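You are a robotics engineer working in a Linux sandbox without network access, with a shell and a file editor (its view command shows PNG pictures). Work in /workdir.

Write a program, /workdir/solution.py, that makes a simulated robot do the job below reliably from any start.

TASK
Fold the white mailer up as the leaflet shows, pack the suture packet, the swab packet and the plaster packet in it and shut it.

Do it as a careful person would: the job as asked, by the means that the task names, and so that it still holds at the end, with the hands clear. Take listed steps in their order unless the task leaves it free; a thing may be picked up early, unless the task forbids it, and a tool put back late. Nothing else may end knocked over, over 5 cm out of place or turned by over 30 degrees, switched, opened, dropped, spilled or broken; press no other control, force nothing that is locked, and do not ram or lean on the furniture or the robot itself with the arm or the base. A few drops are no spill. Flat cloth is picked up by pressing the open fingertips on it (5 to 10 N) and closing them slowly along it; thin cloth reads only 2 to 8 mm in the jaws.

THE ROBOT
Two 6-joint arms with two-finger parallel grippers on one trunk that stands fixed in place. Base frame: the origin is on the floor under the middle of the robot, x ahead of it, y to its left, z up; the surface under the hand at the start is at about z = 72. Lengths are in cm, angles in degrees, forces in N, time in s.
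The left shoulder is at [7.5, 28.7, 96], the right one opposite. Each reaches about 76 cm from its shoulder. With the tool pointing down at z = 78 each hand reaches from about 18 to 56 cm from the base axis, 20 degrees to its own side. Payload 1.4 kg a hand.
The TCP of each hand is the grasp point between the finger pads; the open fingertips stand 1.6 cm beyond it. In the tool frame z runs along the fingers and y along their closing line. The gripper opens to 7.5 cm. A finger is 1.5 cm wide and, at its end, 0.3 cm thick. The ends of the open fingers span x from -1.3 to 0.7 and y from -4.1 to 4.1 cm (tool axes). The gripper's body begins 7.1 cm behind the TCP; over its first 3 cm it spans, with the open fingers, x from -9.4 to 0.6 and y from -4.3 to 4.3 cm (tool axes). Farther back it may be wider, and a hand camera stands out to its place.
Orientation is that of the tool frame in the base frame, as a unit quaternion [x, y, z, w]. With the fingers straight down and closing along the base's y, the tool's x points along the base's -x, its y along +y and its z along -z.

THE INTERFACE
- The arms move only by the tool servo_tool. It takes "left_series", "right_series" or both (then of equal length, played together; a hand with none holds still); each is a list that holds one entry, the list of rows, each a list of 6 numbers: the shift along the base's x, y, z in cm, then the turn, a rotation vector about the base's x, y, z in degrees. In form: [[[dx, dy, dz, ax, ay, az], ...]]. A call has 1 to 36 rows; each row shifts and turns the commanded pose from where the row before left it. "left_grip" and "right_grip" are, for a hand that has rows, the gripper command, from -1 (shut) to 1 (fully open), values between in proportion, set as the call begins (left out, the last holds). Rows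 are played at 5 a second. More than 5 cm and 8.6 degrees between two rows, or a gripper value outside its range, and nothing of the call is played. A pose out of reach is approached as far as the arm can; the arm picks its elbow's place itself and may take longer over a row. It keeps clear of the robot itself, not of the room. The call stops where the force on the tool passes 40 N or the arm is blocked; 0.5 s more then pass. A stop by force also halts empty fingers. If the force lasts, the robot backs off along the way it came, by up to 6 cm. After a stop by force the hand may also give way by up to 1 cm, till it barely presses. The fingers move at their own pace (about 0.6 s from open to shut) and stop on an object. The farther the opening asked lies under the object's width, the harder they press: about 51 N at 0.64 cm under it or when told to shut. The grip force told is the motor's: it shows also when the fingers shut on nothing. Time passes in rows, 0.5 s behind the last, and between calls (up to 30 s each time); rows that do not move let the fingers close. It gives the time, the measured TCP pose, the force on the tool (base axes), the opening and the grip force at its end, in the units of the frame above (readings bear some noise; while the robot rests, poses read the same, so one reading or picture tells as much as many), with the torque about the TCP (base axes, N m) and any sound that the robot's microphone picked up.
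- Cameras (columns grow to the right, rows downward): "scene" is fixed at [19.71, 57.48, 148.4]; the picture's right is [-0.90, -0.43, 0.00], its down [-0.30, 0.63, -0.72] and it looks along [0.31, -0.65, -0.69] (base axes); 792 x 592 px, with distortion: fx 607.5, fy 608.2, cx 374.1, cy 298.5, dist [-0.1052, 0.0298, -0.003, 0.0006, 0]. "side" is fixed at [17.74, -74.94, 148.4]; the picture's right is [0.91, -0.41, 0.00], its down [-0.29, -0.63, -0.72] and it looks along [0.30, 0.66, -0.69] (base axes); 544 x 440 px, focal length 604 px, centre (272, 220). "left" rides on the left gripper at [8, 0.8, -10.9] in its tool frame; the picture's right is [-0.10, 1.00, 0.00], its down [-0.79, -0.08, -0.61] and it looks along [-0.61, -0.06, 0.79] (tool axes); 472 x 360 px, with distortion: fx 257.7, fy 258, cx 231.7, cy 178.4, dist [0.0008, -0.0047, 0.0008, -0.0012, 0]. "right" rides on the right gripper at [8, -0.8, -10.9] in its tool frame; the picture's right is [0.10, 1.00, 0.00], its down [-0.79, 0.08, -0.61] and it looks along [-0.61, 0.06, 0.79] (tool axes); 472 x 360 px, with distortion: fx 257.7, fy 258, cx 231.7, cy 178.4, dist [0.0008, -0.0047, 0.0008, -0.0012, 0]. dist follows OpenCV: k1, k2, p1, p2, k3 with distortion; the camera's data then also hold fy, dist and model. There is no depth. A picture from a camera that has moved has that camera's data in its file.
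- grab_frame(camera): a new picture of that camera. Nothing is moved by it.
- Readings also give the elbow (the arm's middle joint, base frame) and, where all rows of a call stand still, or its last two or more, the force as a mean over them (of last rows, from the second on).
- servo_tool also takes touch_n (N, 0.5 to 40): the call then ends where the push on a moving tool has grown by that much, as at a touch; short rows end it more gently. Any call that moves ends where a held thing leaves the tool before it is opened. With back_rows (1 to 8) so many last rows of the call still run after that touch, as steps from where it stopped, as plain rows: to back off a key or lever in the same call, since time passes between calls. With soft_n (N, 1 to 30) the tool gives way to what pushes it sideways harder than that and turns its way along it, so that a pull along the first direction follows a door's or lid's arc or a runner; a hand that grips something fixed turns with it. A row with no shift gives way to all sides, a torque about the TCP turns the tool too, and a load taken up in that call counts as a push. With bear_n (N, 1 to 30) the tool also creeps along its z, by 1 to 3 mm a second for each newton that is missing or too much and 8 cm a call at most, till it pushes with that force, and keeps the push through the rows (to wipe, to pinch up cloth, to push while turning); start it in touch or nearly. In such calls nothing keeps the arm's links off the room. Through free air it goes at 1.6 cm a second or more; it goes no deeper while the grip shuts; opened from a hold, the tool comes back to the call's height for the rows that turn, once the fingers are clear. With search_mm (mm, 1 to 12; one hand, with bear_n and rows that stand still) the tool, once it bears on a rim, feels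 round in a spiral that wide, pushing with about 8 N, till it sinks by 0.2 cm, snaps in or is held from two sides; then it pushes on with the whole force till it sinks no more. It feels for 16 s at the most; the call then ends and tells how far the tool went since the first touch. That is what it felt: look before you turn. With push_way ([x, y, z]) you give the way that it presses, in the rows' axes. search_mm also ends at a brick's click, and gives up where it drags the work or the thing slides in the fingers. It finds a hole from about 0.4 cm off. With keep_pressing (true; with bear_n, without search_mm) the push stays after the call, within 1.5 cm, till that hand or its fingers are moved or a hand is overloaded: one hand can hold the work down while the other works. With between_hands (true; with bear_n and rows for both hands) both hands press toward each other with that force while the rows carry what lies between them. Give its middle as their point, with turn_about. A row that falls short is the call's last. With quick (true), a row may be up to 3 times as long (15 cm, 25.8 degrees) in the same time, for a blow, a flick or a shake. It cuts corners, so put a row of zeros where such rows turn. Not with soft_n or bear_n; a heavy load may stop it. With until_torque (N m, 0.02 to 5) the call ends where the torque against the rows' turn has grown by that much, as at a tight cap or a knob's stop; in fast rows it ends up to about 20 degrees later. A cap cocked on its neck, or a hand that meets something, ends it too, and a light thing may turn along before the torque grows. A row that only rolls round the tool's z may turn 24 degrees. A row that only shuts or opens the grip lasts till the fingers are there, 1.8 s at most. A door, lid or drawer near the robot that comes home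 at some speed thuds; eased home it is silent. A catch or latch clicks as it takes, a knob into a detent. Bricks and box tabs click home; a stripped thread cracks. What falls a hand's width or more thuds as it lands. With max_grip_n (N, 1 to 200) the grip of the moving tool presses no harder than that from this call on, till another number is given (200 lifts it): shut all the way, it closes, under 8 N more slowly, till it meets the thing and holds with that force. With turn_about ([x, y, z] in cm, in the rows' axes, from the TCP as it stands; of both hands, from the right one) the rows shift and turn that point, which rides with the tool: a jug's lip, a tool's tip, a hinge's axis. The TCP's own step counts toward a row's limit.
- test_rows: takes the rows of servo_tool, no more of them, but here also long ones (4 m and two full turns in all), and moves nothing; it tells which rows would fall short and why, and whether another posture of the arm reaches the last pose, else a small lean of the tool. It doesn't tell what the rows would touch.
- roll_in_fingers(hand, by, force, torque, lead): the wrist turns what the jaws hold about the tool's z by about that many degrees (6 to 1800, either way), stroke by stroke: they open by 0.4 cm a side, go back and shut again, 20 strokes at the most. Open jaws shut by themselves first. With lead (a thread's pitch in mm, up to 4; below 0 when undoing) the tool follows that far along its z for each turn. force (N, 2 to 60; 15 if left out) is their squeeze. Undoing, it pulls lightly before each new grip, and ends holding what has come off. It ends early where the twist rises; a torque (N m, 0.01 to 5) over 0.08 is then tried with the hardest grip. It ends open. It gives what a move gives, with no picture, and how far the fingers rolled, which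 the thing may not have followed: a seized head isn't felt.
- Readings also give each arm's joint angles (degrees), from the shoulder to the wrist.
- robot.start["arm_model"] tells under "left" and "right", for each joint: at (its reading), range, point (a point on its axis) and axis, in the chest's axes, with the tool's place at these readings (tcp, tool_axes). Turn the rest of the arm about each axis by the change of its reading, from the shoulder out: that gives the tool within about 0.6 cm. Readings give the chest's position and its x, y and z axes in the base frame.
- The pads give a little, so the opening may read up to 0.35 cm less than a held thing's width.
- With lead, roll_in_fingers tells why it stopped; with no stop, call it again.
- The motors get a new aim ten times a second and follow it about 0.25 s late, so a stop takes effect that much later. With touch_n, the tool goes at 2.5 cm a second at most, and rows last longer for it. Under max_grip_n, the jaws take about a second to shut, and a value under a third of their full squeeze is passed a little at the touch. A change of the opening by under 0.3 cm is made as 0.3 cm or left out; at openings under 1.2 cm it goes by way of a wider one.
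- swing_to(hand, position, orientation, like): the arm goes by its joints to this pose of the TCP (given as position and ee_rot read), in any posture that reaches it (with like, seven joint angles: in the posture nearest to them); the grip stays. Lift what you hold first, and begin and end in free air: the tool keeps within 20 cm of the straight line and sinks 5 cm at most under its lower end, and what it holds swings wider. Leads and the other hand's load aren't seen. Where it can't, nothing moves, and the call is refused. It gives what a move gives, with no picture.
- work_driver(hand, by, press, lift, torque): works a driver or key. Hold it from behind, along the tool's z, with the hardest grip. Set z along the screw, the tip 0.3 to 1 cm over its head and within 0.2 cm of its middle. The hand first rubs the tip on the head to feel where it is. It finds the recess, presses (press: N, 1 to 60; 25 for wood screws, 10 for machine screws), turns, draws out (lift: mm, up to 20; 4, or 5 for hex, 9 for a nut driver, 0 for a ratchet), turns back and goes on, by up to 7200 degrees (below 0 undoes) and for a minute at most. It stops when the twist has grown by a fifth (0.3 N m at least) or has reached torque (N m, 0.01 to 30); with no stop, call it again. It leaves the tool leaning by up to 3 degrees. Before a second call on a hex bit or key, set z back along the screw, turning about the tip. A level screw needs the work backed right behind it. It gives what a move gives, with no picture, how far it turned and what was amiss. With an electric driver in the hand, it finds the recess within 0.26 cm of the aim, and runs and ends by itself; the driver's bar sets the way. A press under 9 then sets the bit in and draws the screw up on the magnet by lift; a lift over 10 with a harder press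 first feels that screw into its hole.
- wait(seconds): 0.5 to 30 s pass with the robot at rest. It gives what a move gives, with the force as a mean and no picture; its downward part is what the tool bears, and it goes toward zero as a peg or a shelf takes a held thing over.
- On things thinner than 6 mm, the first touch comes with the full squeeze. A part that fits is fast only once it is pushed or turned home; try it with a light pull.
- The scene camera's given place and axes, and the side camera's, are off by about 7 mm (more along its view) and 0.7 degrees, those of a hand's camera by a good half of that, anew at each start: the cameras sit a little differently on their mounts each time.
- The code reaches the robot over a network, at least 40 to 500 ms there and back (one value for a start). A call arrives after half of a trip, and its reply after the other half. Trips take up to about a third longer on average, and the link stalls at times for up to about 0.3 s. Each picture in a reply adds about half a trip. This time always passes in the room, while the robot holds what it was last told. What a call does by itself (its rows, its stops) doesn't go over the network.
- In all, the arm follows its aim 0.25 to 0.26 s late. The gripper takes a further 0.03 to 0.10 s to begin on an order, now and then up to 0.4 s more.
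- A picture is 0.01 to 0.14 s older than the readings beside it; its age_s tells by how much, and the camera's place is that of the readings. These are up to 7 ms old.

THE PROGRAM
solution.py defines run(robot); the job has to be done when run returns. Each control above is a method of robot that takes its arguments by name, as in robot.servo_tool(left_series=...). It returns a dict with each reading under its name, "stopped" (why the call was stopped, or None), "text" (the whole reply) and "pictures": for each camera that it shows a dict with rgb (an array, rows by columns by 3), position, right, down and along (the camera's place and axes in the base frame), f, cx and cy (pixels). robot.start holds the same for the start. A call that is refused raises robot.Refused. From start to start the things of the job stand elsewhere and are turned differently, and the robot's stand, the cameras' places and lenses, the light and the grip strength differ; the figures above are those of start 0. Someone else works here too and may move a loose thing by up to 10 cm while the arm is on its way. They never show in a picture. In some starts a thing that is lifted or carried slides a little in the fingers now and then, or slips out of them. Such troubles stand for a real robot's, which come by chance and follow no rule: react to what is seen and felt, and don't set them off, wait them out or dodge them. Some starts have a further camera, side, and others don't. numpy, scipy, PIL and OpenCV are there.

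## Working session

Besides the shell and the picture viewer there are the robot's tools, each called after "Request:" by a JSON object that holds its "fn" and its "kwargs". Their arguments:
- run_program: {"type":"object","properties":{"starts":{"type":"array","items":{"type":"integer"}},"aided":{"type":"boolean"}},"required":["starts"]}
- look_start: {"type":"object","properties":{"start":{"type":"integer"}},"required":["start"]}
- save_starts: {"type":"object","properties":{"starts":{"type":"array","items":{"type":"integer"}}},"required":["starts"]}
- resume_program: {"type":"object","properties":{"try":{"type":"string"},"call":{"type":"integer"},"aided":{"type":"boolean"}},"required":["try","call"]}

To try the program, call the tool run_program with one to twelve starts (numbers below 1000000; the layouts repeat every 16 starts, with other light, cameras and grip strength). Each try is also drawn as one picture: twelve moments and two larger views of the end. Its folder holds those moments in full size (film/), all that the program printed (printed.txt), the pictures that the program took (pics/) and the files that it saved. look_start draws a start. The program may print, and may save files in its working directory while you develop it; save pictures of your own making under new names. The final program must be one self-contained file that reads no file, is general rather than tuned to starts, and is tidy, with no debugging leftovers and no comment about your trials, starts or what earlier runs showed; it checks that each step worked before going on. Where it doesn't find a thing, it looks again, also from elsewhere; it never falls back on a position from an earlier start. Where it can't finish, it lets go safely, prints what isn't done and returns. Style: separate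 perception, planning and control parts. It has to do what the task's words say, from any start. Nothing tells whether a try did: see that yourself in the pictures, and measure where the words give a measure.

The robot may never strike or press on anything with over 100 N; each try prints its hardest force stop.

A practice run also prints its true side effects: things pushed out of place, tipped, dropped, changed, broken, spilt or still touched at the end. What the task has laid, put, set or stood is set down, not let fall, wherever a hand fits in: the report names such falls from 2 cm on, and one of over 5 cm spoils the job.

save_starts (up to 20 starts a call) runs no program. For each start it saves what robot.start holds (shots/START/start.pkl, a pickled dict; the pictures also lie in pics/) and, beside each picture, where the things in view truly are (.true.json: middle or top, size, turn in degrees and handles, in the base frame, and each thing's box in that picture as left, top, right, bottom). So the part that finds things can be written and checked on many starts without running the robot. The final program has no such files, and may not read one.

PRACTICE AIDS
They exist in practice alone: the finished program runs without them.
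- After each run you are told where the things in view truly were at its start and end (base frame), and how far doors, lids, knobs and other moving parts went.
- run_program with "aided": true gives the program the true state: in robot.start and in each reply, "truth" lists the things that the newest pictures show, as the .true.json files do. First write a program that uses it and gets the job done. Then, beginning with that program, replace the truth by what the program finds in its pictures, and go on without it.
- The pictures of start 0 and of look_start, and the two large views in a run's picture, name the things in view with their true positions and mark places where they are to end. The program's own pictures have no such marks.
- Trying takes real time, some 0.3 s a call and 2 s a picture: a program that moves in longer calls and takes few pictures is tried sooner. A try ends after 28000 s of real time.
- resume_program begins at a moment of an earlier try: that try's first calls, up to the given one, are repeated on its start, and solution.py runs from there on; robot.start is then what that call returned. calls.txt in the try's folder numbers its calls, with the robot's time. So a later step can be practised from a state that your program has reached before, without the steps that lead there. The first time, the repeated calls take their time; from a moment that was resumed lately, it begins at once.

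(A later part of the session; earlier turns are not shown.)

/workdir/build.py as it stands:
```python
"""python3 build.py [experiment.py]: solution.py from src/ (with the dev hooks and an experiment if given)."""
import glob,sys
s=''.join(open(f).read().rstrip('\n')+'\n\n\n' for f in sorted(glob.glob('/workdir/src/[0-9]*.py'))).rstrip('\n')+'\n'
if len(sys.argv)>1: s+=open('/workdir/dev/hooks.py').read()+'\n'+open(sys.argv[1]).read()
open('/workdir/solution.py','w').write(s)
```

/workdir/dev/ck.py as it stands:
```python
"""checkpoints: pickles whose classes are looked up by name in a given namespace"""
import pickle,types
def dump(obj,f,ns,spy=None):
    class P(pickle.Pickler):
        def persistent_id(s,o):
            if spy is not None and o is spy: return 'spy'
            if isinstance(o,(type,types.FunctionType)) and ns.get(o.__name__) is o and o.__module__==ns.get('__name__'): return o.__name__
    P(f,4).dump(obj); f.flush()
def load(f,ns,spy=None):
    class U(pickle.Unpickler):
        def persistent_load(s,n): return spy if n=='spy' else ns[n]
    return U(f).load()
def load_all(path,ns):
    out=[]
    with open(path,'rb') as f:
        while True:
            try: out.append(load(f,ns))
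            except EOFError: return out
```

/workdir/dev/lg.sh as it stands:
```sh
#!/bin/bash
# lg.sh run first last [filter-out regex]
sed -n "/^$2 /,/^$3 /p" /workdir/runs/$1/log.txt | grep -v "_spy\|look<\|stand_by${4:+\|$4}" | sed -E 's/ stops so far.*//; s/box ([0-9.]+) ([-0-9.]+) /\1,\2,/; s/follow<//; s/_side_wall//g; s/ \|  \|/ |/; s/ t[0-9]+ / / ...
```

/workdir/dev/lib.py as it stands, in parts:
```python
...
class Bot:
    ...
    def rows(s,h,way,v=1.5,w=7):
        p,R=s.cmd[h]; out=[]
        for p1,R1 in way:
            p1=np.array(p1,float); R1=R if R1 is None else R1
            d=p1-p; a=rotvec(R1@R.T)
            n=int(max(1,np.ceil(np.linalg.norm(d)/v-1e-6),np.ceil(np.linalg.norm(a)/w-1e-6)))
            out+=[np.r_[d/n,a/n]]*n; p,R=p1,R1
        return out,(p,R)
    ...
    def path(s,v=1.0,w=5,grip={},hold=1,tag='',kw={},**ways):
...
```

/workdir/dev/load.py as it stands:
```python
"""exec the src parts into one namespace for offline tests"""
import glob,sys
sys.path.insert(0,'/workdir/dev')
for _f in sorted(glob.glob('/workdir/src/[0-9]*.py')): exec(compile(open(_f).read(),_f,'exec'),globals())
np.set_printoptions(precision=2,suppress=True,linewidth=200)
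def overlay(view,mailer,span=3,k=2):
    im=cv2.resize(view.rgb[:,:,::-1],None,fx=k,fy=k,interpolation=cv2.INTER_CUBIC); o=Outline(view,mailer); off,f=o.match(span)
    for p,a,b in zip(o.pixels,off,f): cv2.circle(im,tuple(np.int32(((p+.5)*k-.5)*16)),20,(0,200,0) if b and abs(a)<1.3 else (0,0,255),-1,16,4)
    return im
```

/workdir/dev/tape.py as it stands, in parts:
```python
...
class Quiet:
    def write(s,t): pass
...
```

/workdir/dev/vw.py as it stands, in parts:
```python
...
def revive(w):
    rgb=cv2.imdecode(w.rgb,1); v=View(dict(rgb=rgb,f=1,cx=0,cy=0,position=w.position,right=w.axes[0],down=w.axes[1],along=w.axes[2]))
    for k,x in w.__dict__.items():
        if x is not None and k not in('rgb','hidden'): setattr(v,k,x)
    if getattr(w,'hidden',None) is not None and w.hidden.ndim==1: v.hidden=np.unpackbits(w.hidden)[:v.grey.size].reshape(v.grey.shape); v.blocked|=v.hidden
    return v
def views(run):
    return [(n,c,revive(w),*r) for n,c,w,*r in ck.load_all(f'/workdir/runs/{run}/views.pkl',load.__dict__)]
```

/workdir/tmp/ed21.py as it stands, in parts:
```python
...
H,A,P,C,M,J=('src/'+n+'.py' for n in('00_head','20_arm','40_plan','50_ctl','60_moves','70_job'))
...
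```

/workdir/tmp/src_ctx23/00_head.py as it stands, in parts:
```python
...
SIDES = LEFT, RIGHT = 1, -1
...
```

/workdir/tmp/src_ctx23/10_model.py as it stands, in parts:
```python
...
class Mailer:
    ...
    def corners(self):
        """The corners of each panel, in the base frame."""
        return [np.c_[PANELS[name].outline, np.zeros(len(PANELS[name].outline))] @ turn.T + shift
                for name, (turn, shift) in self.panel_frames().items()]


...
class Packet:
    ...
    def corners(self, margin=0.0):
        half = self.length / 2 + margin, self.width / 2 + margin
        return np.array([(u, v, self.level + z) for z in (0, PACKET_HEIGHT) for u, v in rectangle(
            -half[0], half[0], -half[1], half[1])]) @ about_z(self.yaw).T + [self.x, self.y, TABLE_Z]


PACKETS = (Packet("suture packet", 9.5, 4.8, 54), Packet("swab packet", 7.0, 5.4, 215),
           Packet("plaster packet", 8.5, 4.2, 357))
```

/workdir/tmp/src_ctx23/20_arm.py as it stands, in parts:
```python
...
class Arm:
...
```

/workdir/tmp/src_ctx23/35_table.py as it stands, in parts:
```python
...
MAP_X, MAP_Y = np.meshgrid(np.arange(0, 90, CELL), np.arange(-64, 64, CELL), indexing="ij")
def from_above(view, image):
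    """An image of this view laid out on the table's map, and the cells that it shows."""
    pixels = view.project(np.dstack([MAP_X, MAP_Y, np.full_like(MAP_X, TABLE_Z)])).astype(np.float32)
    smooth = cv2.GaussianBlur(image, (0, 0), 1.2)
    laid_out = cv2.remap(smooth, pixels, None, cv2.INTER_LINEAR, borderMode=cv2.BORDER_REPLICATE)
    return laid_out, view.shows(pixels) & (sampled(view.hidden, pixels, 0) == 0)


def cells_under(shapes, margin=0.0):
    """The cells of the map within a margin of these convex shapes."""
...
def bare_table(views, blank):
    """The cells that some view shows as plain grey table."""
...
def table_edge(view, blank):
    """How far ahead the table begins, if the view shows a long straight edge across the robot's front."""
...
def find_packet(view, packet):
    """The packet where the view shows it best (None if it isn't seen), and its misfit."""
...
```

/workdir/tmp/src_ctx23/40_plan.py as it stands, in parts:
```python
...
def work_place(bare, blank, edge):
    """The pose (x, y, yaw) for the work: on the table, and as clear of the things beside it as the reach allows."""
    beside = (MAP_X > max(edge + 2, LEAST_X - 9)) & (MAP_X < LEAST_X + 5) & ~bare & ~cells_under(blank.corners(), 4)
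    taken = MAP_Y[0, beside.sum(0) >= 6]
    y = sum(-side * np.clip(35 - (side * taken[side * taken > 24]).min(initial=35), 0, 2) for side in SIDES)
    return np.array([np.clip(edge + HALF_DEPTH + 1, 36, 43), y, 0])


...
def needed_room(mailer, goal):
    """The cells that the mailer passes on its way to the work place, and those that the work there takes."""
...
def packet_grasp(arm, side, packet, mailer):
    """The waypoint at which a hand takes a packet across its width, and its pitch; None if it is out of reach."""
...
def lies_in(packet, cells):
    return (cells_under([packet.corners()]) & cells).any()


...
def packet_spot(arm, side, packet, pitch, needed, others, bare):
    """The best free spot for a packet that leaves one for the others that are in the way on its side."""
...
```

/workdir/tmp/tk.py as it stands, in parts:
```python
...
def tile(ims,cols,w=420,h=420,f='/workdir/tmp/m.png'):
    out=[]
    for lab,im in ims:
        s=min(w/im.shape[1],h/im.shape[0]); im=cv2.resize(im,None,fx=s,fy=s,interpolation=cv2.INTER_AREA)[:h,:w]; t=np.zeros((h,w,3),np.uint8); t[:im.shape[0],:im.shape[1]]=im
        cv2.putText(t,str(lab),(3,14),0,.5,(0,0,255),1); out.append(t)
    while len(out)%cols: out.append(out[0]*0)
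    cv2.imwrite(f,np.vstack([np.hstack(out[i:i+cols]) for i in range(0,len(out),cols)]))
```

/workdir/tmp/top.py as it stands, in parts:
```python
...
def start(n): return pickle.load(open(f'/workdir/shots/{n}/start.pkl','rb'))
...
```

```bash
cd /workdir/tmp; cat tk.py; cat load.py; cat > b1.py <<'E'
from tk import *
import ck,load
ST=pickle.load(open('/workdir/shots/10/start.pkl','rb')); arms={s:Arm(ST,s) for s in SIDES}; ims=[]
for run in sys.argv[1:]:
    V=views(run); L=[l for l in open(f'/workdir/runs/{run}/log.txt') if 'BEARINGS' in l][0]; n=int(L.split()[0])
    g=[v for v in V if v[0]<n-2 and v[7]=='look_from'][-6:]; M=g[-1][4]; W=[v[2] for v in g]
    bare=bare_table(W,M); edge=max(table_edge(v,M) for v in W)
    P={p.name:min((find_packet(v,p) for v in W),key=lambda m:m[1])[0] for p in PACKETS}
    bare|=cells_under([p.corners() for p in P.values() if p],3); bare&=MAP_X>edge+1
    station=work_place(bare,M,edge); needed=needed_room(M,station); txt=[]
    im=np.zeros(MAP_X.shape+(3,),np.uint8)
    for v in W[::-1]:
        a,seen=from_above(v,v.rgb); im[seen]=a[seen][:,::-1]
    ims.append((run,im[30:150][::-1,::-1].copy()))
    im[bare]=(im[bare]*.7+np.array([0,60,0])).astype(np.uint8); im[needed]=(im[needed]*.7+np.array([70,0,0])).astype(np.uint8)
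    for name,p in P.items():
        if p is None: txt.append(name+' NOT SEEN'); continue
        if (cells_under([p.corners()])&needed).any():
            side=LEFT if p.y>0 else RIGHT; gr=packet_grasp(arms[side],side,p,M)
            if gr is None: txt.append(f'{name[:3]} far {p.x:.0f} {p.y:.0f} {p.yaw:.0f}'); gr=(None,13)
            try:
                P[name]=q=packet_spot(arms[side],side,p,gr[1],needed,[o for o in P.values() if o and o.name!=name],bare)
                im[cells_under([q.corners()])]=(0,0,255); txt.append(f'{name[:3]} p{gr[1]} -> {q.x} {q.y}')
            except Trouble as e: txt.append(str(e))
    print(run,edge,station,*txt,sep=' | '); ims.append((run,im[30:150][::-1,::-1].copy()))
tile(ims,2,768,360)
E
cd ..; python3 build.py; cd tmp; ls -d ../runs/*_start{4,20,36,52,68,84,100,116,132,148}; python3 b1.py 069_start148 060_start116
```

```text
"tracker prototype helpers"
import sys; sys.path.insert(0,'/workdir/dev')
from vw import *
import pickle,time,os
def brief(M,ref=None,thr=3): return ' '.join(f"{''.join(w[0] for w in n.split())}{v:.0f}" for n,v in M.folds.items() if abs(v-(ref.folds[n] if ref else 0))>thr)
def crop(view,M,im,k,pad=14):
    px=np.vstack([view.project(c) for c in M.corners()]); h,w=view.grey.shape
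    a=np.clip(px.min(0)-pad,0,[w,h]).astype(int)*k; b=np.clip(px.max(0)+pad,0,[w,h]).astype(int)*k
    return im[a[1]:b[1],a[0]:b[0]]
def tile(ims,cols,w=420,h=420,f='/workdir/tmp/m.png'):
    out=[]
    for lab,im in ims:
        s=min(w/im.shape[1],h/im.shape[0]); im=cv2.resize(im,None,fx=s,fy=s,interpolation=cv2.INTER_AREA)[:h,:w]; t=np.zeros((h,w,3),np.uint8); t[:im.shape[0],:im.shape[1]]=im
        cv2.putText(t,str(lab),(3,14),0,.5,(0,0,255),1); out.append(t)
    while len(out)%cols: out.append(out[0]*0)
    cv2.imwrite(f,np.vstack([np.hstack(out[i:i+cols]) for i in range(0,len(out),cols)]))
../runs/002_start4
../runs/049_start4
../runs/050_start20
../runs/053_start36
../runs/054_start52
../runs/055_start68
../runs/056_start84
../runs/057_start100
../runs/060_start116
../runs/061_start132
../runs/069_start148
069_start148 | 20.5 | [36. -2.  0.] | there is no free spot for the suture packet | there is no free spot for the swab packet
060_start116 | 20.0 | [36.  0.  0.] | sut p13 -> 53.0 32.5 | swa p13 -> 39.0 35.0cat: load.py: No such file or directory
```

View /workdir/tmp/m.png

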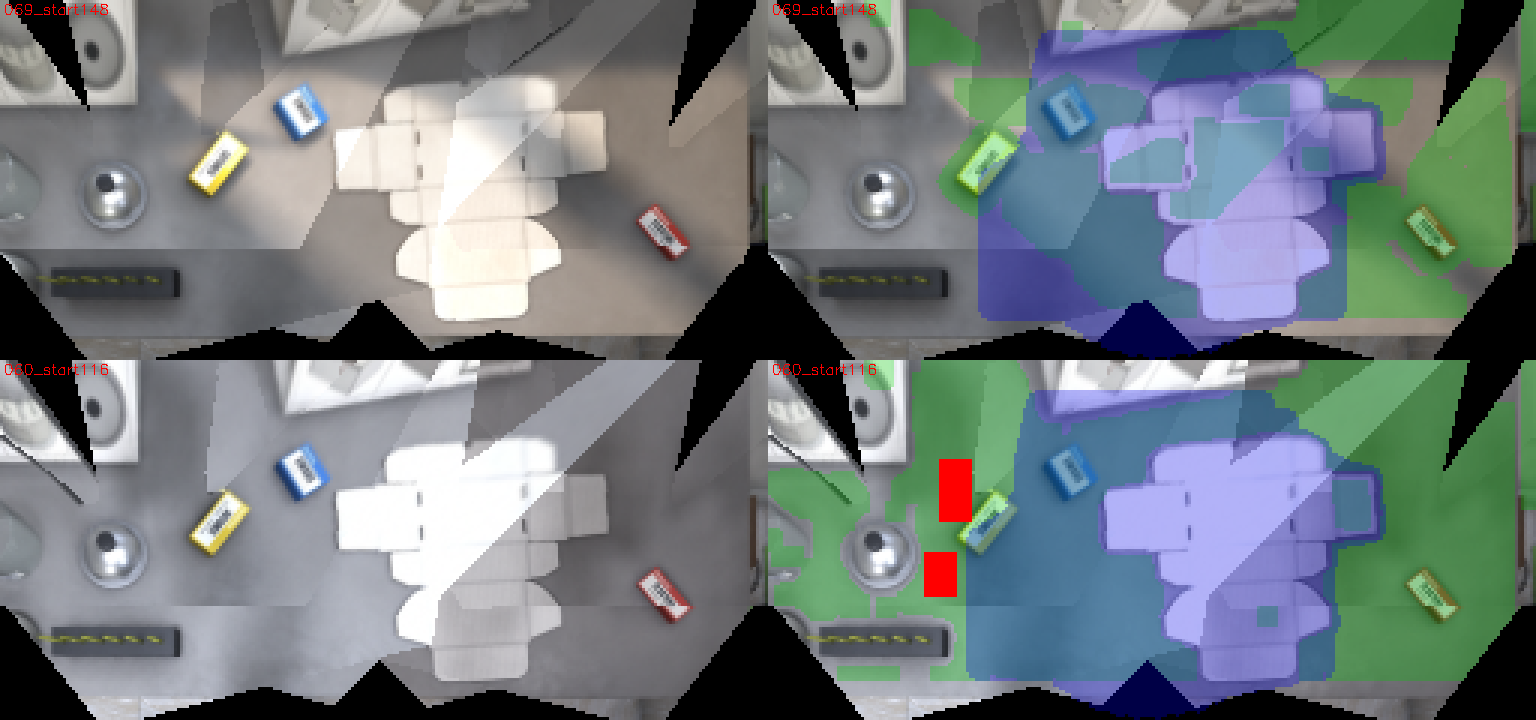

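```bash
cd /workdir/tmp; cat > b2.py <<'E'
from tk import *
import ck,load,glob
out={}
for d in sorted(glob.glob('/workdir/runs/0[56]*_start*')):
    run=d.split('/')[-1]
    if int(run[:3])<53 or not os.path.exists(d+'/views.pkl'): continue
    try:
        L=[l for l in open(d+'/log.txt') if 'BEARINGS' in l][0]; n=int(L.split()[0])
        import ck as C
        V=[]
        with open(d+'/views.pkl','rb') as f:
            while True:
                v=C.load(f,vars(sys.modules['vw']))
                if v[0]>n-2: break
                V.append(v)
    except Exception as e: print(run,'skip',repr(e)[:60]); continue
    out[run]=V
    break
E
cat ../dev/vw.py; cat ../dev/load.py
```

```text
"""logged views: vs=views('045_start3') -> list of (call, camera, View, true mailer, job mailer, packets)"""
from load import *
import load,ck
def revive(w):
    rgb=cv2.imdecode(w.rgb,1); v=View(dict(rgb=rgb,f=1,cx=0,cy=0,position=w.position,right=w.axes[0],down=w.axes[1],along=w.axes[2]))
    for k,x in w.__dict__.items():
        if x is not None and k not in('rgb','hidden'): setattr(v,k,x)
    if getattr(w,'hidden',None) is not None and w.hidden.ndim==1: v.hidden=np.unpackbits(w.hidden)[:v.grey.size].reshape(v.grey.shape); v.blocked|=v.hidden
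    return v
def views(run):
    return [(n,c,revive(w),*r) for n,c,w,*r in ck.load_all(f'/workdir/runs/{run}/views.pkl',load.__dict__)]
"""exec the src parts into one namespace for offline tests"""
import glob,sys
sys.path.insert(0,'/workdir/dev')
for _f in sorted(glob.glob('/workdir/src/[0-9]*.py')): exec(compile(open(_f).read(),_f,'exec'),globals())
np.set_printoptions(precision=2,suppress=True,linewidth=200)
def overlay(view,mailer,span=3,k=2):
    im=cv2.resize(view.rgb[:,:,::-1],None,fx=k,fy=k,interpolation=cv2.INTER_CUBIC); o=Outline(view,mailer); off,f=o.match(span)
    for p,a,b in zip(o.pixels,off,f): cv2.circle(im,tuple(np.int32(((p+.5)*k-.5)*16)),20,(0,200,0) if b and abs(a)<1.3 else (0,0,255),-1,16,4)
    return im
```

```bash
cd /workdir/tmp; cat > b2.py <<'E'
from tk import *
import ck,load,glob
out={}
for d in sorted(glob.glob('/workdir/runs/0[56]*_start*')):
    run=d.split('/')[-1]
    if int(run[:3])<53 or not os.path.exists(d+'/views.pkl'): continue
    try:
        L=[l for l in open(d+'/log.txt') if 'BEARINGS' in l][0]; n=int(L.split()[0])
        V=[]
        with open(d+'/views.pkl','rb') as f:
            while True:
                v=ck.load(f,load.__dict__)
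                if v[0]>=n-2: break
                V.append(v)
    except Exception as e: print(run,'skip',repr(e)[:60]); continue
    g=[v for v in V if v[7]=='look_from'][-6:]; M=g[-1][4]; W=[revive(v[2]) for v in g]
    P={p.name:min((find_packet(v,p) for v in W),key=lambda m:m[1])[0] for p in PACKETS}
    edge=max(table_edge(v,M) for v in W)
    maps=[from_above(v, np.log(v.rgb.astype(np.float32) + 20)) for v in W]
    out[run]=M,P,edge,[(np.float16(c),s) for c,s in maps]
ck.dump(out,open('baremaps.pkl','wb'),load.__dict__); print(len(out))
E
time python3 b2.py
```

```text
058_start101 skip IndexError('list index out of range')
059_start102 skip IndexError('list index out of range')
86
real	1m53.839s
user	1m49.473s
sys	0m1.677s
```

```bash
cd /workdir/tmp; cat > b3.py <<'E'
from tk import *
import ck,load
D=ck.load(open('baremaps.pkl','rb'),load.__dict__)
ST=pickle.load(open('/workdir/shots/10/start.pkl','rb')); arms={s:Arm(ST,s) for s in SIDES}
def bare_(maps,blank,g,c,m):
    around = cells_under(blank.corners(), 9) & ~cells_under(blank.corners(), 3) & (MAP_X > 34)
    bare = np.zeros(MAP_X.shape, bool)
    for colour,seen in maps:
        colour=np.float32(colour)
        plain = seen & (np.hypot(*np.gradient(colour, axis=(0, 1))).max(2) < g)
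        if np.count_nonzero(plain & around) > 200:
            tone = colour - np.median(colour[plain & around], 0)
            plain &= (np.ptp(tone, axis=2) < c) & (np.abs(tone.mean(2)) < m)
            bare |= cv2.morphologyEx(np.uint8(plain), cv2.MORPH_OPEN, np.ones((7, 7))) > 0
    return bare
par=tuple(map(float,sys.argv[1:4])); ims=[]; rows=[]
for run,(M,P0,edge,maps) in sorted(D.items(),key=lambda kv:(int(kv[0].split('start')[1])%16,kv[0])):
    P=dict(P0); bare=bare_(maps,M,*par); bare|=cells_under([p.corners() for p in P.values() if p],3); bare&=MAP_X>edge+1
    station=work_place(bare,M,edge); needed=needed_room(M,station); txt=[]
    im=np.zeros(MAP_X.shape+(3,),np.uint8)
    for c,seen in maps[::-1]: im[seen]=np.clip(np.exp(np.float32(c[seen]))-20,0,255)[:,::-1]
    im[bare]=(im[bare]*.7+np.array([0,60,0])).astype(np.uint8)
    for name,p in P.items():
        if p is None: txt.append(name[:3]+'?'); continue
        if lies_in(p,needed):
            side=LEFT if p.y>0 else RIGHT
            try:
                P[name]=q=packet_spot(arms[side],side,p,13,needed,[o for o in P.values() if o and o.name!=name],bare)
                im[cells_under([q.corners()])]=(0,0,255); txt.append(f'{q.x:.0f},{q.y:.0f}'+'c'*int(lies_in(q,needed)))
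            except Trouble as e: txt.append('NONE')
    rows.append(f"L{int(run.split('start')[1])%16} {run[9:]} y{station[1]:.1f} "+' '.join(txt)); ims.append((run[9:],im[30:150][::-1,::-1].copy()))
open(sys.argv[4],'w').write('\n'.join(rows)+'\n'); pickle.dump(ims,open(sys.argv[4]+'.pkl','wb'))
E
(python3 b3.py .035 .12 .35 o1.txt & python3 b3.py .045 .3 .7 o2.txt; wait); paste o1.txt o2.txt | awk -F'\t' '$1!=$2' | column -t -s$'\t'; grep -c c o1.txt o2.txt; grep -c NONE o1.txt o2.txt
```

```text
o1.txt:0
o2.txt:0
o1.txt:1
o2.txt:0bash: column: command not found
```

```bash
cd /workdir/tmp; paste o1.txt o2.txt | awk -F'\t' '$1!=$2{sub(/^L[0-9]+ [0-9]+ /,"",$2); print $1" => "$2}'; cat > b4.py <<'E'
from tk import *
a=dict(pickle.load(open('o2.txt.pkl','rb'))); tile([(k,a[k]) for k in sys.argv[1:]],3,512,240)
E
```

```text
L0 64 y0.0 51,34 61,27 => y0.0 51,34 59,27
L0 96 y0.0 51,34 61,27 => y0.0 51,34 60,27
L0 144 y0.0 51,34 59,27 => y0.0 50,34 59,27
L1 33 y-2.0 57,24 50,32 => y-1.5 57,25 50,33
L1 81 y-1.0 54,31 42,34 => y-1.0 57,26 50,34
L1 97 y-1.5 57,25 50,33 => y-1.0 57,26 56,34
L1 145 y-1.0 57,26 50,34 => y-0.5 57,26 50,34
L2 82 y0.0 38,-34 => y0.0 36,-34
L4 36 y0.0 52,34 60,27 => y0.0 51,34 60,27
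L4 52 y0.0 53,32 40,34 => y0.0 53,32 40,35
L4 116 y0.0 53,32 39,35 => y0.0 52,34 60,26
L4 148 y-2.0 NONE NONE => y0.0 42,34 52,36
L6 86 y-2.0 52,32 60,25 => y-1.5 51,33 58,26
L6 150 y-2.0 52,33 56,26 => y-2.0 52,32 61,25
L8 56 y0.0 40,34 60,27 => y0.0 40,34 56,27
L8 88 y0.0 42,34 56,27 => y0.0 40,34 56,27
L8 104 y0.0 41,34 58,27 => y0.0 40,34 56,27
L11 43 y-2.0 56,26 54,34 => y-2.0 56,28 54,35
L11 75 y-2.0 55,28 52,35 => y-2.0 55,28 60,35
L11 139 y-2.0 55,28 54,35 => y-2.0 55,28 60,35
L12 92 y0.0 42,34 52,34 => y0.0 40,34 56,28
L12 140 y0.0 42,34 60,27 => y0.0 40,34 56,28
L13 77 y0.0 36,34 52,32 => y0.0 44,34 56,28
L13 125 y0.0 42,34 54,30 => y0.0 44,34 54,29
L13 141 y0.0 40,34 54,30 => y0.0 44,34 56,28
L14 62 y0.0 56,28 40,35 => y0.0 56,28 39,35
L14 94 y0.0 56,28 39,35 => y0.0 56,28 38,35
L15 111 y2.0 32,36 54,-28 => y0.0 32,-34
```

```bash
cd /workdir/tmp; python3 b4.py 148 75 97 62 145 77 86 43 82
```

```text
(no output)
```

View /workdir/tmp/m.png

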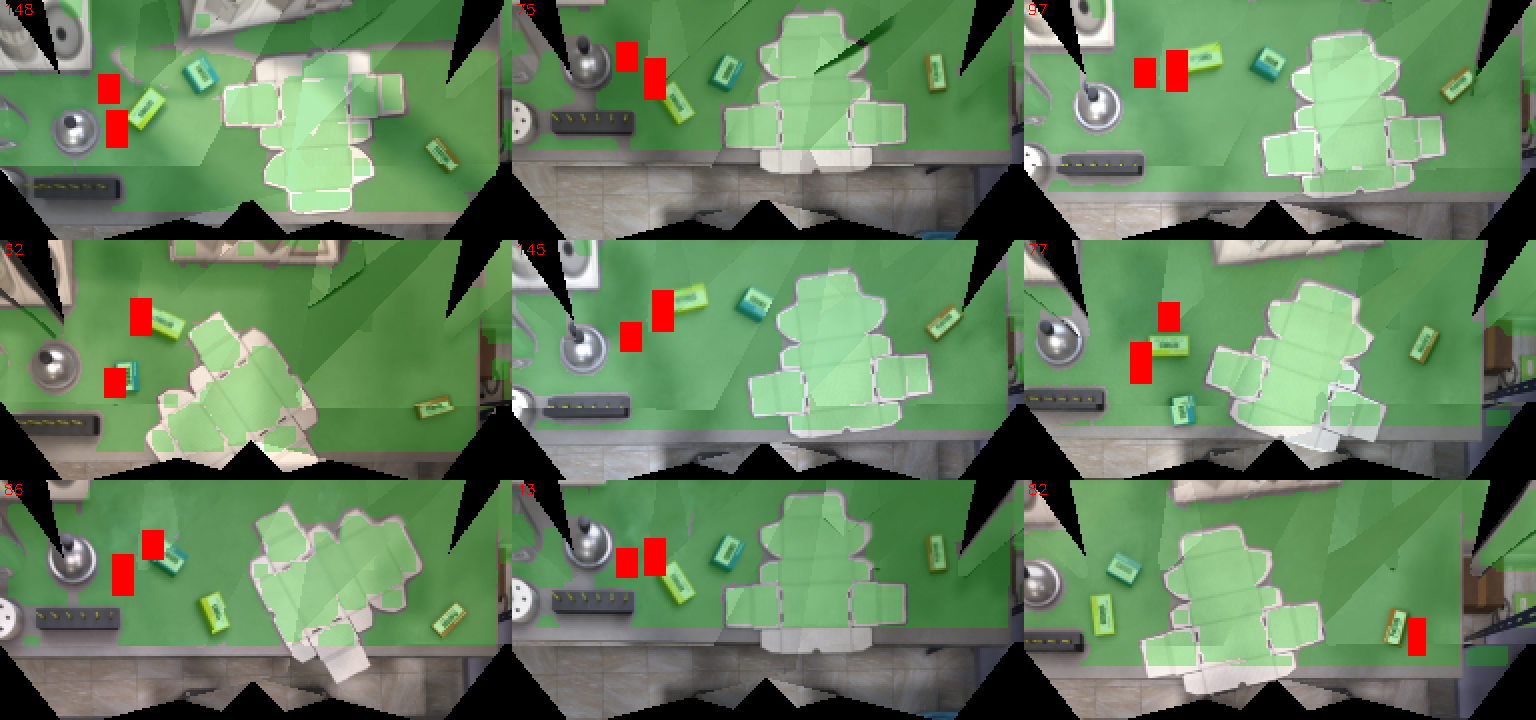

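```bash
cd /workdir/tmp; (python3 b3.py .035 .3 .7 o3.txt & python3 b3.py .04 .3 .7 o2.txt; wait); for f in o3 o2; do echo $f; paste o1.txt $f.txt | awk -F'\t' '$1!=$2{sub(/^L[0-9]+ [0-9]+ /,"",$2); print $1" => "$2}'; done
```

```text
o3
L2 82 y0.0 38,-34 => y0.0 36,-34
L4 84 y0.0 51,34 60,27 => y0.0 52,34 60,27
L4 148 y-2.0 NONE NONE => y0.0 42,34 52,37
L8 88 y0.0 42,34 56,27 => y0.0 40,34 56,27
L8 104 y0.0 41,34 58,27 => y0.0 40,34 58,27
L11 75 y-2.0 55,28 52,35 => y-2.0 55,28 54,35
L12 92 y0.0 42,34 52,34 => y0.0 40,34 56,28
L12 140 y0.0 42,34 60,27 => y0.0 40,34 58,27
L15 111 y2.0 32,36 54,-28 => y0.0 32,-34
o2
L0 64 y0.0 51,34 61,27 => y0.0 51,34 59,27
L0 96 y0.0 51,34 61,27 => y0.0 51,34 60,27
L1 33 y-2.0 57,24 50,32 => y-1.5 57,25 50,33
L1 81 y-1.0 54,31 42,34 => y-1.0 57,26 56,34
L1 145 y-1.0 57,26 50,34 => y-0.5 57,26 57,34
L2 82 y0.0 38,-34 => y0.0 36,-34
L4 52 y0.0 53,32 40,34 => y0.0 53,32 40,35
L4 84 y0.0 51,34 60,27 => y0.0 52,34 60,27
L4 148 y-2.0 NONE NONE => y0.0 42,34 52,37
L6 86 y-2.0 52,32 60,25 => y-1.5 52,32 61,26
L6 150 y-2.0 52,33 56,26 => y-2.0 52,32 61,25
L8 56 y0.0 40,34 60,27 => y0.0 40,34 56,27
L8 88 y0.0 42,34 56,27 => y0.0 40,34 56,27
L8 104 y0.0 41,34 58,27 => y0.0 40,34 56,27
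L11 75 y-2.0 55,28 52,35 => y-2.0 55,28 60,35
L11 139 y-2.0 55,28 54,35 => y-2.0 55,28 60,35
L12 92 y0.0 42,34 52,34 => y0.0 40,34 56,28
L12 140 y0.0 42,34 60,27 => y0.0 40,34 56,28
L13 77 y0.0 36,34 52,32 => y0.0 38,34 52,34
L13 125 y0.0 42,34 54,30 => y0.0 44,34 54,29
L14 62 y0.0 56,28 40,35 => y0.0 56,28 39,35
L14 94 y0.0 56,28 39,35 => y0.0 56,28 38,35
L15 111 y2.0 32,36 54,-28 => y0.0 32,-34
```

```bash
cd /workdir; W=135 dev/lg.sh 069_start143 288 420 'swing'
```

```text
288 press_ridge 42.3,-0.2,0 | Rtop=84 | r [-1.2 9.9 3. ] F[0 3 -19] op3.2 g28
289 press_ridge 42.3,-0.2,0 | Rin=64 | r [-1.1 9.9 3.5] F[1 2 -20] op2.6 g34
290 press_ridge 42.3,-0.2,0 | r [-0.9 9.8 3.4] F[3 0 -7] op2.6 g31
291 press_ridge 42.3,-0.2,0 | Rtop=73 Rin=72 | r [-1.5 9.7 2.8] F[0 -1 3] op3.2
292 seat 42.3,-0.2,0 | Rtop=77 Rin=79 | r [-0.7 8.1 2.1] F[3 -4 -2] op3.2
293 stroke 42.3,-0.2,0 | Rout=90 Rin=90 | r [-0.7 8.6 2. ] F[-2 0 -2] op2.0 g4
294 stroke 42.3,-0.2,0 | Rtop=70 Rin=104 | r [-0.7 8.9 2. ] F[0 0 -1] op1.4 g5 STOP 2 held thing left the tool; the commanded pose is n
295 stroke 42.3,-0.2,0 | l [-0.4 9.2 6.1] F[0 -1 -21] op6.1
296 stroke 42.3,-0.2,0 | r [-0.8 8.8 2. ] F[-3 2 2] op1.4 g4
297 grip<stroke 42.3,-0.2,0 | Rtop=75 | r [-0.8 8.9 1.9] F[-3 2 0] op0.9 g30
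298 stroke 42.3,-0.2,0 | r [-1.3 8.8 1.7] F[-3 1 1] op1.5
299 grip<stroke 42.3,-0.2,0 | r [-1.3 8.9 1.7] F[-1 -1 0] op0.9 g10
300 stroke 42.3,-0.2,0 | Rtop=80 Rin=100 | r [-1.3 9.3 0.8] F[-2 -1 -19] op0.9 g10 heard:click, click
301 stroke 42.3,-0.2,0 | r [-1.3 9. 0.7] F[1 -2 -10] op0.9 g9
302 seat 42.2,-0.2,-1 | r [-1.3 8.3 3. ] F[-1 0 2] op3.5
303 seat 42.2,-0.2,-1 | r [-1.3 8.3 3. ] F[0 -1 1] op5.5
304 seat 42.2,-0.2,-1 | r [-1.3 8.3 3.1] F[1 -2 1] op7.5
305 seat 42.2,-0.2,-1 | r [-1.4 13.6 14.2] F[-3 3 0] op7.5
307 lift_off_ears 42.2,-0.2,-1 | l [-0.6 9.5 8.6] F[0 1 2] op6.1
308 let_go_of_ears 42.2,-0.2,-1 | l [-2.1 14.3 10.6] F[0 1 2] op6.1
312 SEEN 2v 0.9s 0.88/656 d -0.04 -0.15 0.2 
312 MARK locking a side wall
312 MARK raising a side wall
314 approach 42.2,-0.2,-1 | r [-1.2 3.9 1.8] F[-1 0 -2] op0.0
315 pin 42.2,-0.2,-1 | r [-1. 3.9 0.5] F[3 -3 -25] op0.0
317 approach 42.2,-0.2,-1 | l [-2. 24.4 2.1] F[0 0 -2] op3.3
318 lift 42.2,-0.2,-1 | Lout=4 Ltop=2 Lin=23 | l [-1.7 18.3 1.2] F[-1 -1 -1] op3.3
319 lift 42.2,-0.2,-1 | front=90 Lout=11 Ltop=7 Lin=32 | l [-1.4 17.9 3.3] F[-2 -2 0] op0.3
320 lift 42.2,-0.2,-1 | front=87 Lfe=87 Lout=67 Ltop=4 Lin=23 | l [-1.4 11.9 9.1] F[3 -4 2] op0.2 g14
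321 lift 42.2,-0.2,-1 | Lout=33 Ltop=2 | l [-1.4 17.4 6.8] F[0 0 -2] op4.0
322 lift 42.2,-0.2,-1 | Lin=20 | l [-1.1 21.2 11.2] F[1 0 3] op4.0
324 unpin 42.2,-0.2,-1 | r [-0.6 3.7 12.8] F[1 1 1] op0.0
327 SEEN 2v 1.8s 0.86/673 d -0.05 -0.33 0.0 
329 approach 42.2,-0.2,-1 | r [-1.2 3.9 1.8] F[0 0 -1] op0.0
330 pin 42.2,-0.2,-1 | r [-1.1 4. 0.5] F[2 -2 -21] op0.0
332 approach 42.2,-0.2,-1 | l [-1.8 23.3 2.7] F[-1 1 -2] op0.0
333 roll 42.2,-0.2,-1 | Lout=55 | l [-1.4 14.1 7.8] F[-2 -2 3] op0.0
334 roll 42.2,-0.2,-1 | Lfe=90 Lbe=90 Lout=90 Ltop=10 Lin=38 | l [-1. 9.5 5.8] F[3 -9 -5] op3.2 g1
335 press_ridge 42.2,-0.2,-1 | Lout=86 Ltop=27 Lin=99 | l [-1.2 9.5 3.6] F[0 -1 -12] op3.3 g4
336 press_ridge 42.2,-0.2,-1 | Lout=83 Lin=101 | l [-1.9 9.5 2.9] F[1 0 -25] op3.4 g14
337 press_ridge 42.2,-0.2,-1 | Lout=87 Ltop=12 Lin=124 | l [-1. 9.3 4.1] F[-1 0 -4] op2.8 g13 STOP 5 held thing left the tool; the comm
338 press_ridge 42.2,-0.2,-1 | r [-1.2 4. 0.5] F[4 -2 -19] op0.0
339 press_ridge 42.2,-0.2,-1 | l [-1.9 9.3 3.2] F[0 1 -24] op2.8 g11
340 press_ridge 42.2,-0.2,-1 | Lout=90 Ltop=-2 Lin=142 | l [-1.7 9.2 3.6] F[1 -2 -24] op2.4 g18
341 press_ridge 42.2,-0.2,-1 | Ltop=2 | l [-1.1 9.5 3.7] F[3 -4 -8] op2.3 g8
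342 press_ridge 42.2,-0.2,-1 | Ltop=9 Lin=136 | l [-1.9 9.5 2.4] F[-1 -1 2] op3.1
343 seat 42.2,-0.2,-1 | Ltop=16 | l [-1.4 7.9 1.9] F[3 -2 -4] op3.1 g2
344 stroke 42.2,-0.2,-1 | Ltop=38 Lin=129 | l [-1.4 8.5 1.7] F[-1 0 -1] op1.9 g6 STOP 2 held thing left the tool; the commanded pose is
345 stroke 42.2,-0.2,-1 | r [-1.1 4. 0.6] F[2 -1 -20] op0.0
346 stroke 42.2,-0.2,-1 | l [-1.3 8.5 1.8] F[-1 2 0] op1.9 g2
347 stroke 42.2,-0.2,-1 | Ltop=47 Lin=124 | l [-1.4 8.8 1.7] F[-1 1 -1] op1.6 STOP 2 held thing left the tool; the commanded pose is no
348 stroke 42.2,-0.2,-1 | r [-1.1 4. 0.5] F[2 -1 -18] op0.0
349 stroke 42.2,-0.2,-1 | l [-1.4 8.8 1.7] F[-3 2 2] op1.4 g4
350 grip<stroke 42.2,-0.2,-1 | Ltop=58 Lin=122 | l [-1.4 9. 1.7] F[-3 3 0] op0.8 g26
351 stroke 42.2,-0.2,-1 | Ltop=51 | l [-1.4 8.8 1.7] F[-1 2 1] op1.5 g1
352 grip<stroke 42.2,-0.2,-1 | Ltop=58 | l [-1.4 9. 1.7] F[-2 1 0] op0.9 g19
353 stroke 42.2,-0.2,-1 | Ltop=51 | l [-1.4 8.7 1.7] F[-3 2 0] op1.5
354 grip<stroke 42.2,-0.2,-1 | Ltop=58 | l [-1.4 9. 1.7] F[-3 3 0] op0.8 g26
355 stroke 42.2,-0.2,-1 | Ltop=53 | l [-1.4 8.8 1.7] F[-2 2 2] op1.5
356 grip<stroke 42.2,-0.2,-1 | Ltop=59 | l [-1.4 9. 1.7] F[-1 2 0] op0.9 g9
357 stroke 42.2,-0.2,-1 | Lin=119 | l [-1.9 9. 0.4] F[-2 1 -17] op0.9 g10
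358 stroke 42.2,-0.2,-1 | l [-1.6 8.9 0.6] F[1 0 -11] op0.9 g10
359 stroke 42.2,-0.2,-1 | Ltop=48 | l [-1.8 8.6 1.3] F[-1 -1 3] op2.0 g1
360 stroke 42.2,-0.2,-1 | Ltop=51 Lin=122 | l [-1.9 8.8 1.4] F[-3 3 2] op1.5
361 grip<stroke 42.2,-0.2,-1 | Ltop=58 | l [-1.9 9. 1.4] F[-2 3 0] op0.9 g24
362 stroke 42.2,-0.2,-1 | Ltop=53 Lin=120 | l [-1.8 8.8 1.4] F[-2 2 2] op1.5 g1
363 grip<stroke 42.2,-0.2,-1 | Ltop=59 | l [-1.9 9. 1.4] F[-2 1 0] op0.9 g19
364 stroke 42.2,-0.2,-1 | Ltop=54 | l [-1.8 8.9 1.4] F[-3 3 2] op1.5
365 grip<stroke 42.2,-0.2,-1 | Ltop=58 | l [-1.7 9. 1.5] F[-3 2 0] op0.8 g30
366 stroke 42.2,-0.2,-1 | Ltop=54 | l [-1.7 8.9 1.5] F[-2 2 1] op1.6
367 grip<stroke 42.2,-0.2,-1 | Ltop=59 | l [-1.9 9. 1.4] F[-2 1 0] op0.9 g11
368 stroke 42.2,-0.2,-1 | l [-2.1 9.1 0.8] F[1 0 -25] op0.8 g33
369 stroke 42.2,-0.2,-1 | l [-1.8 8.9 1. ] F[4 -3 -14] op0.8 g34
370 seat 42.2,-0.2,-1 | Ltop=44 Lin=116 | l [-1.9 8.1 1.9] F[1 0 2] op2.9
371 seat 42.2,-0.2,-1 | Ltop=34 Lin=81 | l [-1.6 9.5 4.6] F[-1 -2 -2] op3.2
372 press_ridge 42.2,-0.2,-1 | Lout=84 Ltop=46 Lin=86 | l [-2.3 9.6 3.3] F[4 -4 -15] op3.3 g8
373 press_ridge 42.2,-0.2,-1 | Ltop=53 Lin=76 | l [-3. 9.4 2.9] F[4 -5 -34] op3.4 g18
374 press_ridge 42.2,-0.2,-1 | Lin=84 | l [-2.7 9.5 3.6] F[3 -4 -25] op2.8 g15
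375 press_ridge 42.2,-0.2,-1 | Lout=87 Ltop=58 Lin=89 | l [-2.7 9.4 3.6] F[3 -5 -26] op2.4 g24
376 press_ridge 42.2,-0.2,-1 | Ltop=62 Lin=99 | l [-2. 9.5 3.9] F[6 -6 -12] op2.3 g16
377 press_ridge 42.2,-0.2,-1 | Ltop=41 Lin=105 | l [-2.1 9.7 2.4] F[0 -1 1] op3.2 g1
378 seat 42.2,-0.2,-1 | Ltop=43 Lin=113 | l [-1.4 8. 1.8] F[3 -4 -3] op3.2
379 stroke 42.2,-0.2,-1 | Lout=90 Ltop=47 Lin=123 | l [-1.4 8.6 1.6] F[-2 2 1] op1.9
380 stroke 42.2,-0.2,-1 | Ltop=50 | l [-1.4 8.8 1.6] F[-2 3 2] op1.6
381 grip<stroke 42.2,-0.2,-1 | Ltop=59 | l [-1.5 9. 1.5] F[-2 3 0] op0.9 g13
382 stroke 42.2,-0.2,-1 | Ltop=61 Lin=118 | l [-1.9 9.1 0.4] F[-2 1 -21] op0.9 g14
383 stroke 42.2,-0.2,-1 | l [-1.6 8.9 0.5] F[2 -1 -12] op0.9 g13
384 stroke 42.2,-0.2,-1 | Ltop=49 | l [-1.8 8.5 1.1] F[-1 -1 4] op2.0
385 stroke 42.2,-0.2,-1 | Ltop=51 Lin=122 | l [-1.8 8.8 1.3] F[-3 3 2] op1.5
386 grip<stroke 42.2,-0.2,-1 | Ltop=58 | l [-1.8 9. 1.3] F[-2 2 0] op0.9 g25
387 stroke 42.2,-0.2,-1 | Ltop=54 Lin=120 | l [-1.8 8.8 1.4] F[-2 3 2] op1.5
388 grip<stroke 42.3,-0.2,-1 | Ltop=59 | l [-1.9 9.1 1.3] F[-3 2 0] op0.9 g14
389 stroke 42.3,-0.2,-1 | l [-2.2 9.1 0.6] F[-2 1 -24] op0.9 g15
390 stroke 42.3,-0.2,-1 | l [-1.9 9. 0.8] F[3 -1 -13] op0.9 g15
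391 seat 42.2,-0.2,-1 | Ltop=44 Lin=112 | l [-1.8 8.1 2. ] F[1 -1 4] op3.2
392 seat 42.2,-0.2,-1 | Ltop=35 Lin=81 | l [-1.8 9.5 4.6] F[0 -3 -2] op3.2 g1
393 press_ridge 42.2,-0.2,-1 | Lout=84 Ltop=46 Lin=87 | l [-2.3 9.6 3.3] F[3 -5 -17] op3.4 g8
394 press_ridge 42.2,-0.2,-1 | Ltop=53 Lin=77 | l [-3. 9.5 2.9] F[4 -4 -32] op3.4 g18
395 press_ridge 42.2,-0.2,-1 | Lin=85 | l [-2.8 9.4 3.6] F[3 -5 -25] op2.8 g16
396 press_ridge 42.2,-0.2,-1 | Lout=87 Ltop=56 Lin=90 | l [-2.8 9.4 3.6] F[2 -5 -26] op2.4 g25
397 press_ridge 42.3,-0.2,-1 | Ltop=60 Lin=101 | l [-2.2 9.5 3.9] F[6 -7 -11] op2.3 g13
398 press_ridge 42.3,-0.2,-1 | Ltop=40 Lin=104 | l [-2. 9.7 2.7] F[1 -2 1] op3.2
399 seat 42.3,-0.2,-1 | Ltop=43 Lin=112 | l [-1.3 8. 2. ] F[2 -4 -2] op3.2
400 stroke 42.3,-0.2,-1 | Lout=90 Ltop=46 Lin=123 | l [-1.3 8.5 1.8] F[-3 2 0] op1.9
401 stroke 42.3,-0.2,-1 | Ltop=51 | l [-1.4 8.8 1.7] F[-2 3 1] op1.3 g3
402 grip<stroke 42.3,-0.2,-1 | Ltop=59 Lin=120 | l [-1.5 9. 1.7] F[-3 2 0] op0.9 g12
403 stroke 42.2,-0.2,-1 | Ltop=62 Lin=118 | l [-1.9 9.1 0.4] F[-3 1 -20] op0.9 g13
404 stroke 42.2,-0.2,-1 | l [-1.6 8.9 0.5] F[2 -2 -12] op0.9 g12
405 stroke 42.2,-0.2,-1 | Ltop=49 | l [-1.8 8.6 1.3] F[-1 -1 4] op2.0
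406 stroke 42.2,-0.2,-1 | Ltop=51 Lin=122 | l [-1.8 8.8 1.5] F[-3 4 2] op1.5
407 grip<stroke 42.2,-0.2,-1 | Ltop=59 | l [-1.8 9. 1.5] F[-2 2 0] op0.9 g9
408 stroke 42.2,-0.2,-1 | Lin=119 | l [-1.9 9. 0.9] F[0 1 -16] op0.9 g11
409 stroke 42.2,-0.2,-1 | l [-1.9 9. 0.9] F[0 1 -10] op0.9 g11
410 seat 42.2,-0.2,-1 | Lout=88 Ltop=43 Lin=107 | l [-1.7 8. 2.7] F[1 -2 4] op3.5
411 seat 42.2,-0.2,-1 | Ltop=41 Lin=99 | l [-1.5 7.8 2.9] F[1 -2 1] op5.5
412 seat 42.2,-0.2,-1 | Lfe=87 Lbe=88 Lout=69 Ltop=33 Lin=82 | l [-1.4 7.9 3. ] F[0 -1 1] op7.5
413 seat 42.2,-0.2,-1 | l [-1.4 13.8 14.3] F[-2 2 1] op7.5
415 unpin 42.2,-0.2,-1 | r [-0.9 4. 12.8] F[0 1 2] op0.0
418 SEEN 2v 2.0s 0.89/613 d 0.07 -0.35 0.6 Lbe85-7 
418 MARK locking a side wall
420 approach 42.2,-0.2,-1 | r [-1.2 4.1 1.8] F[0 1 -1] op0.0
```

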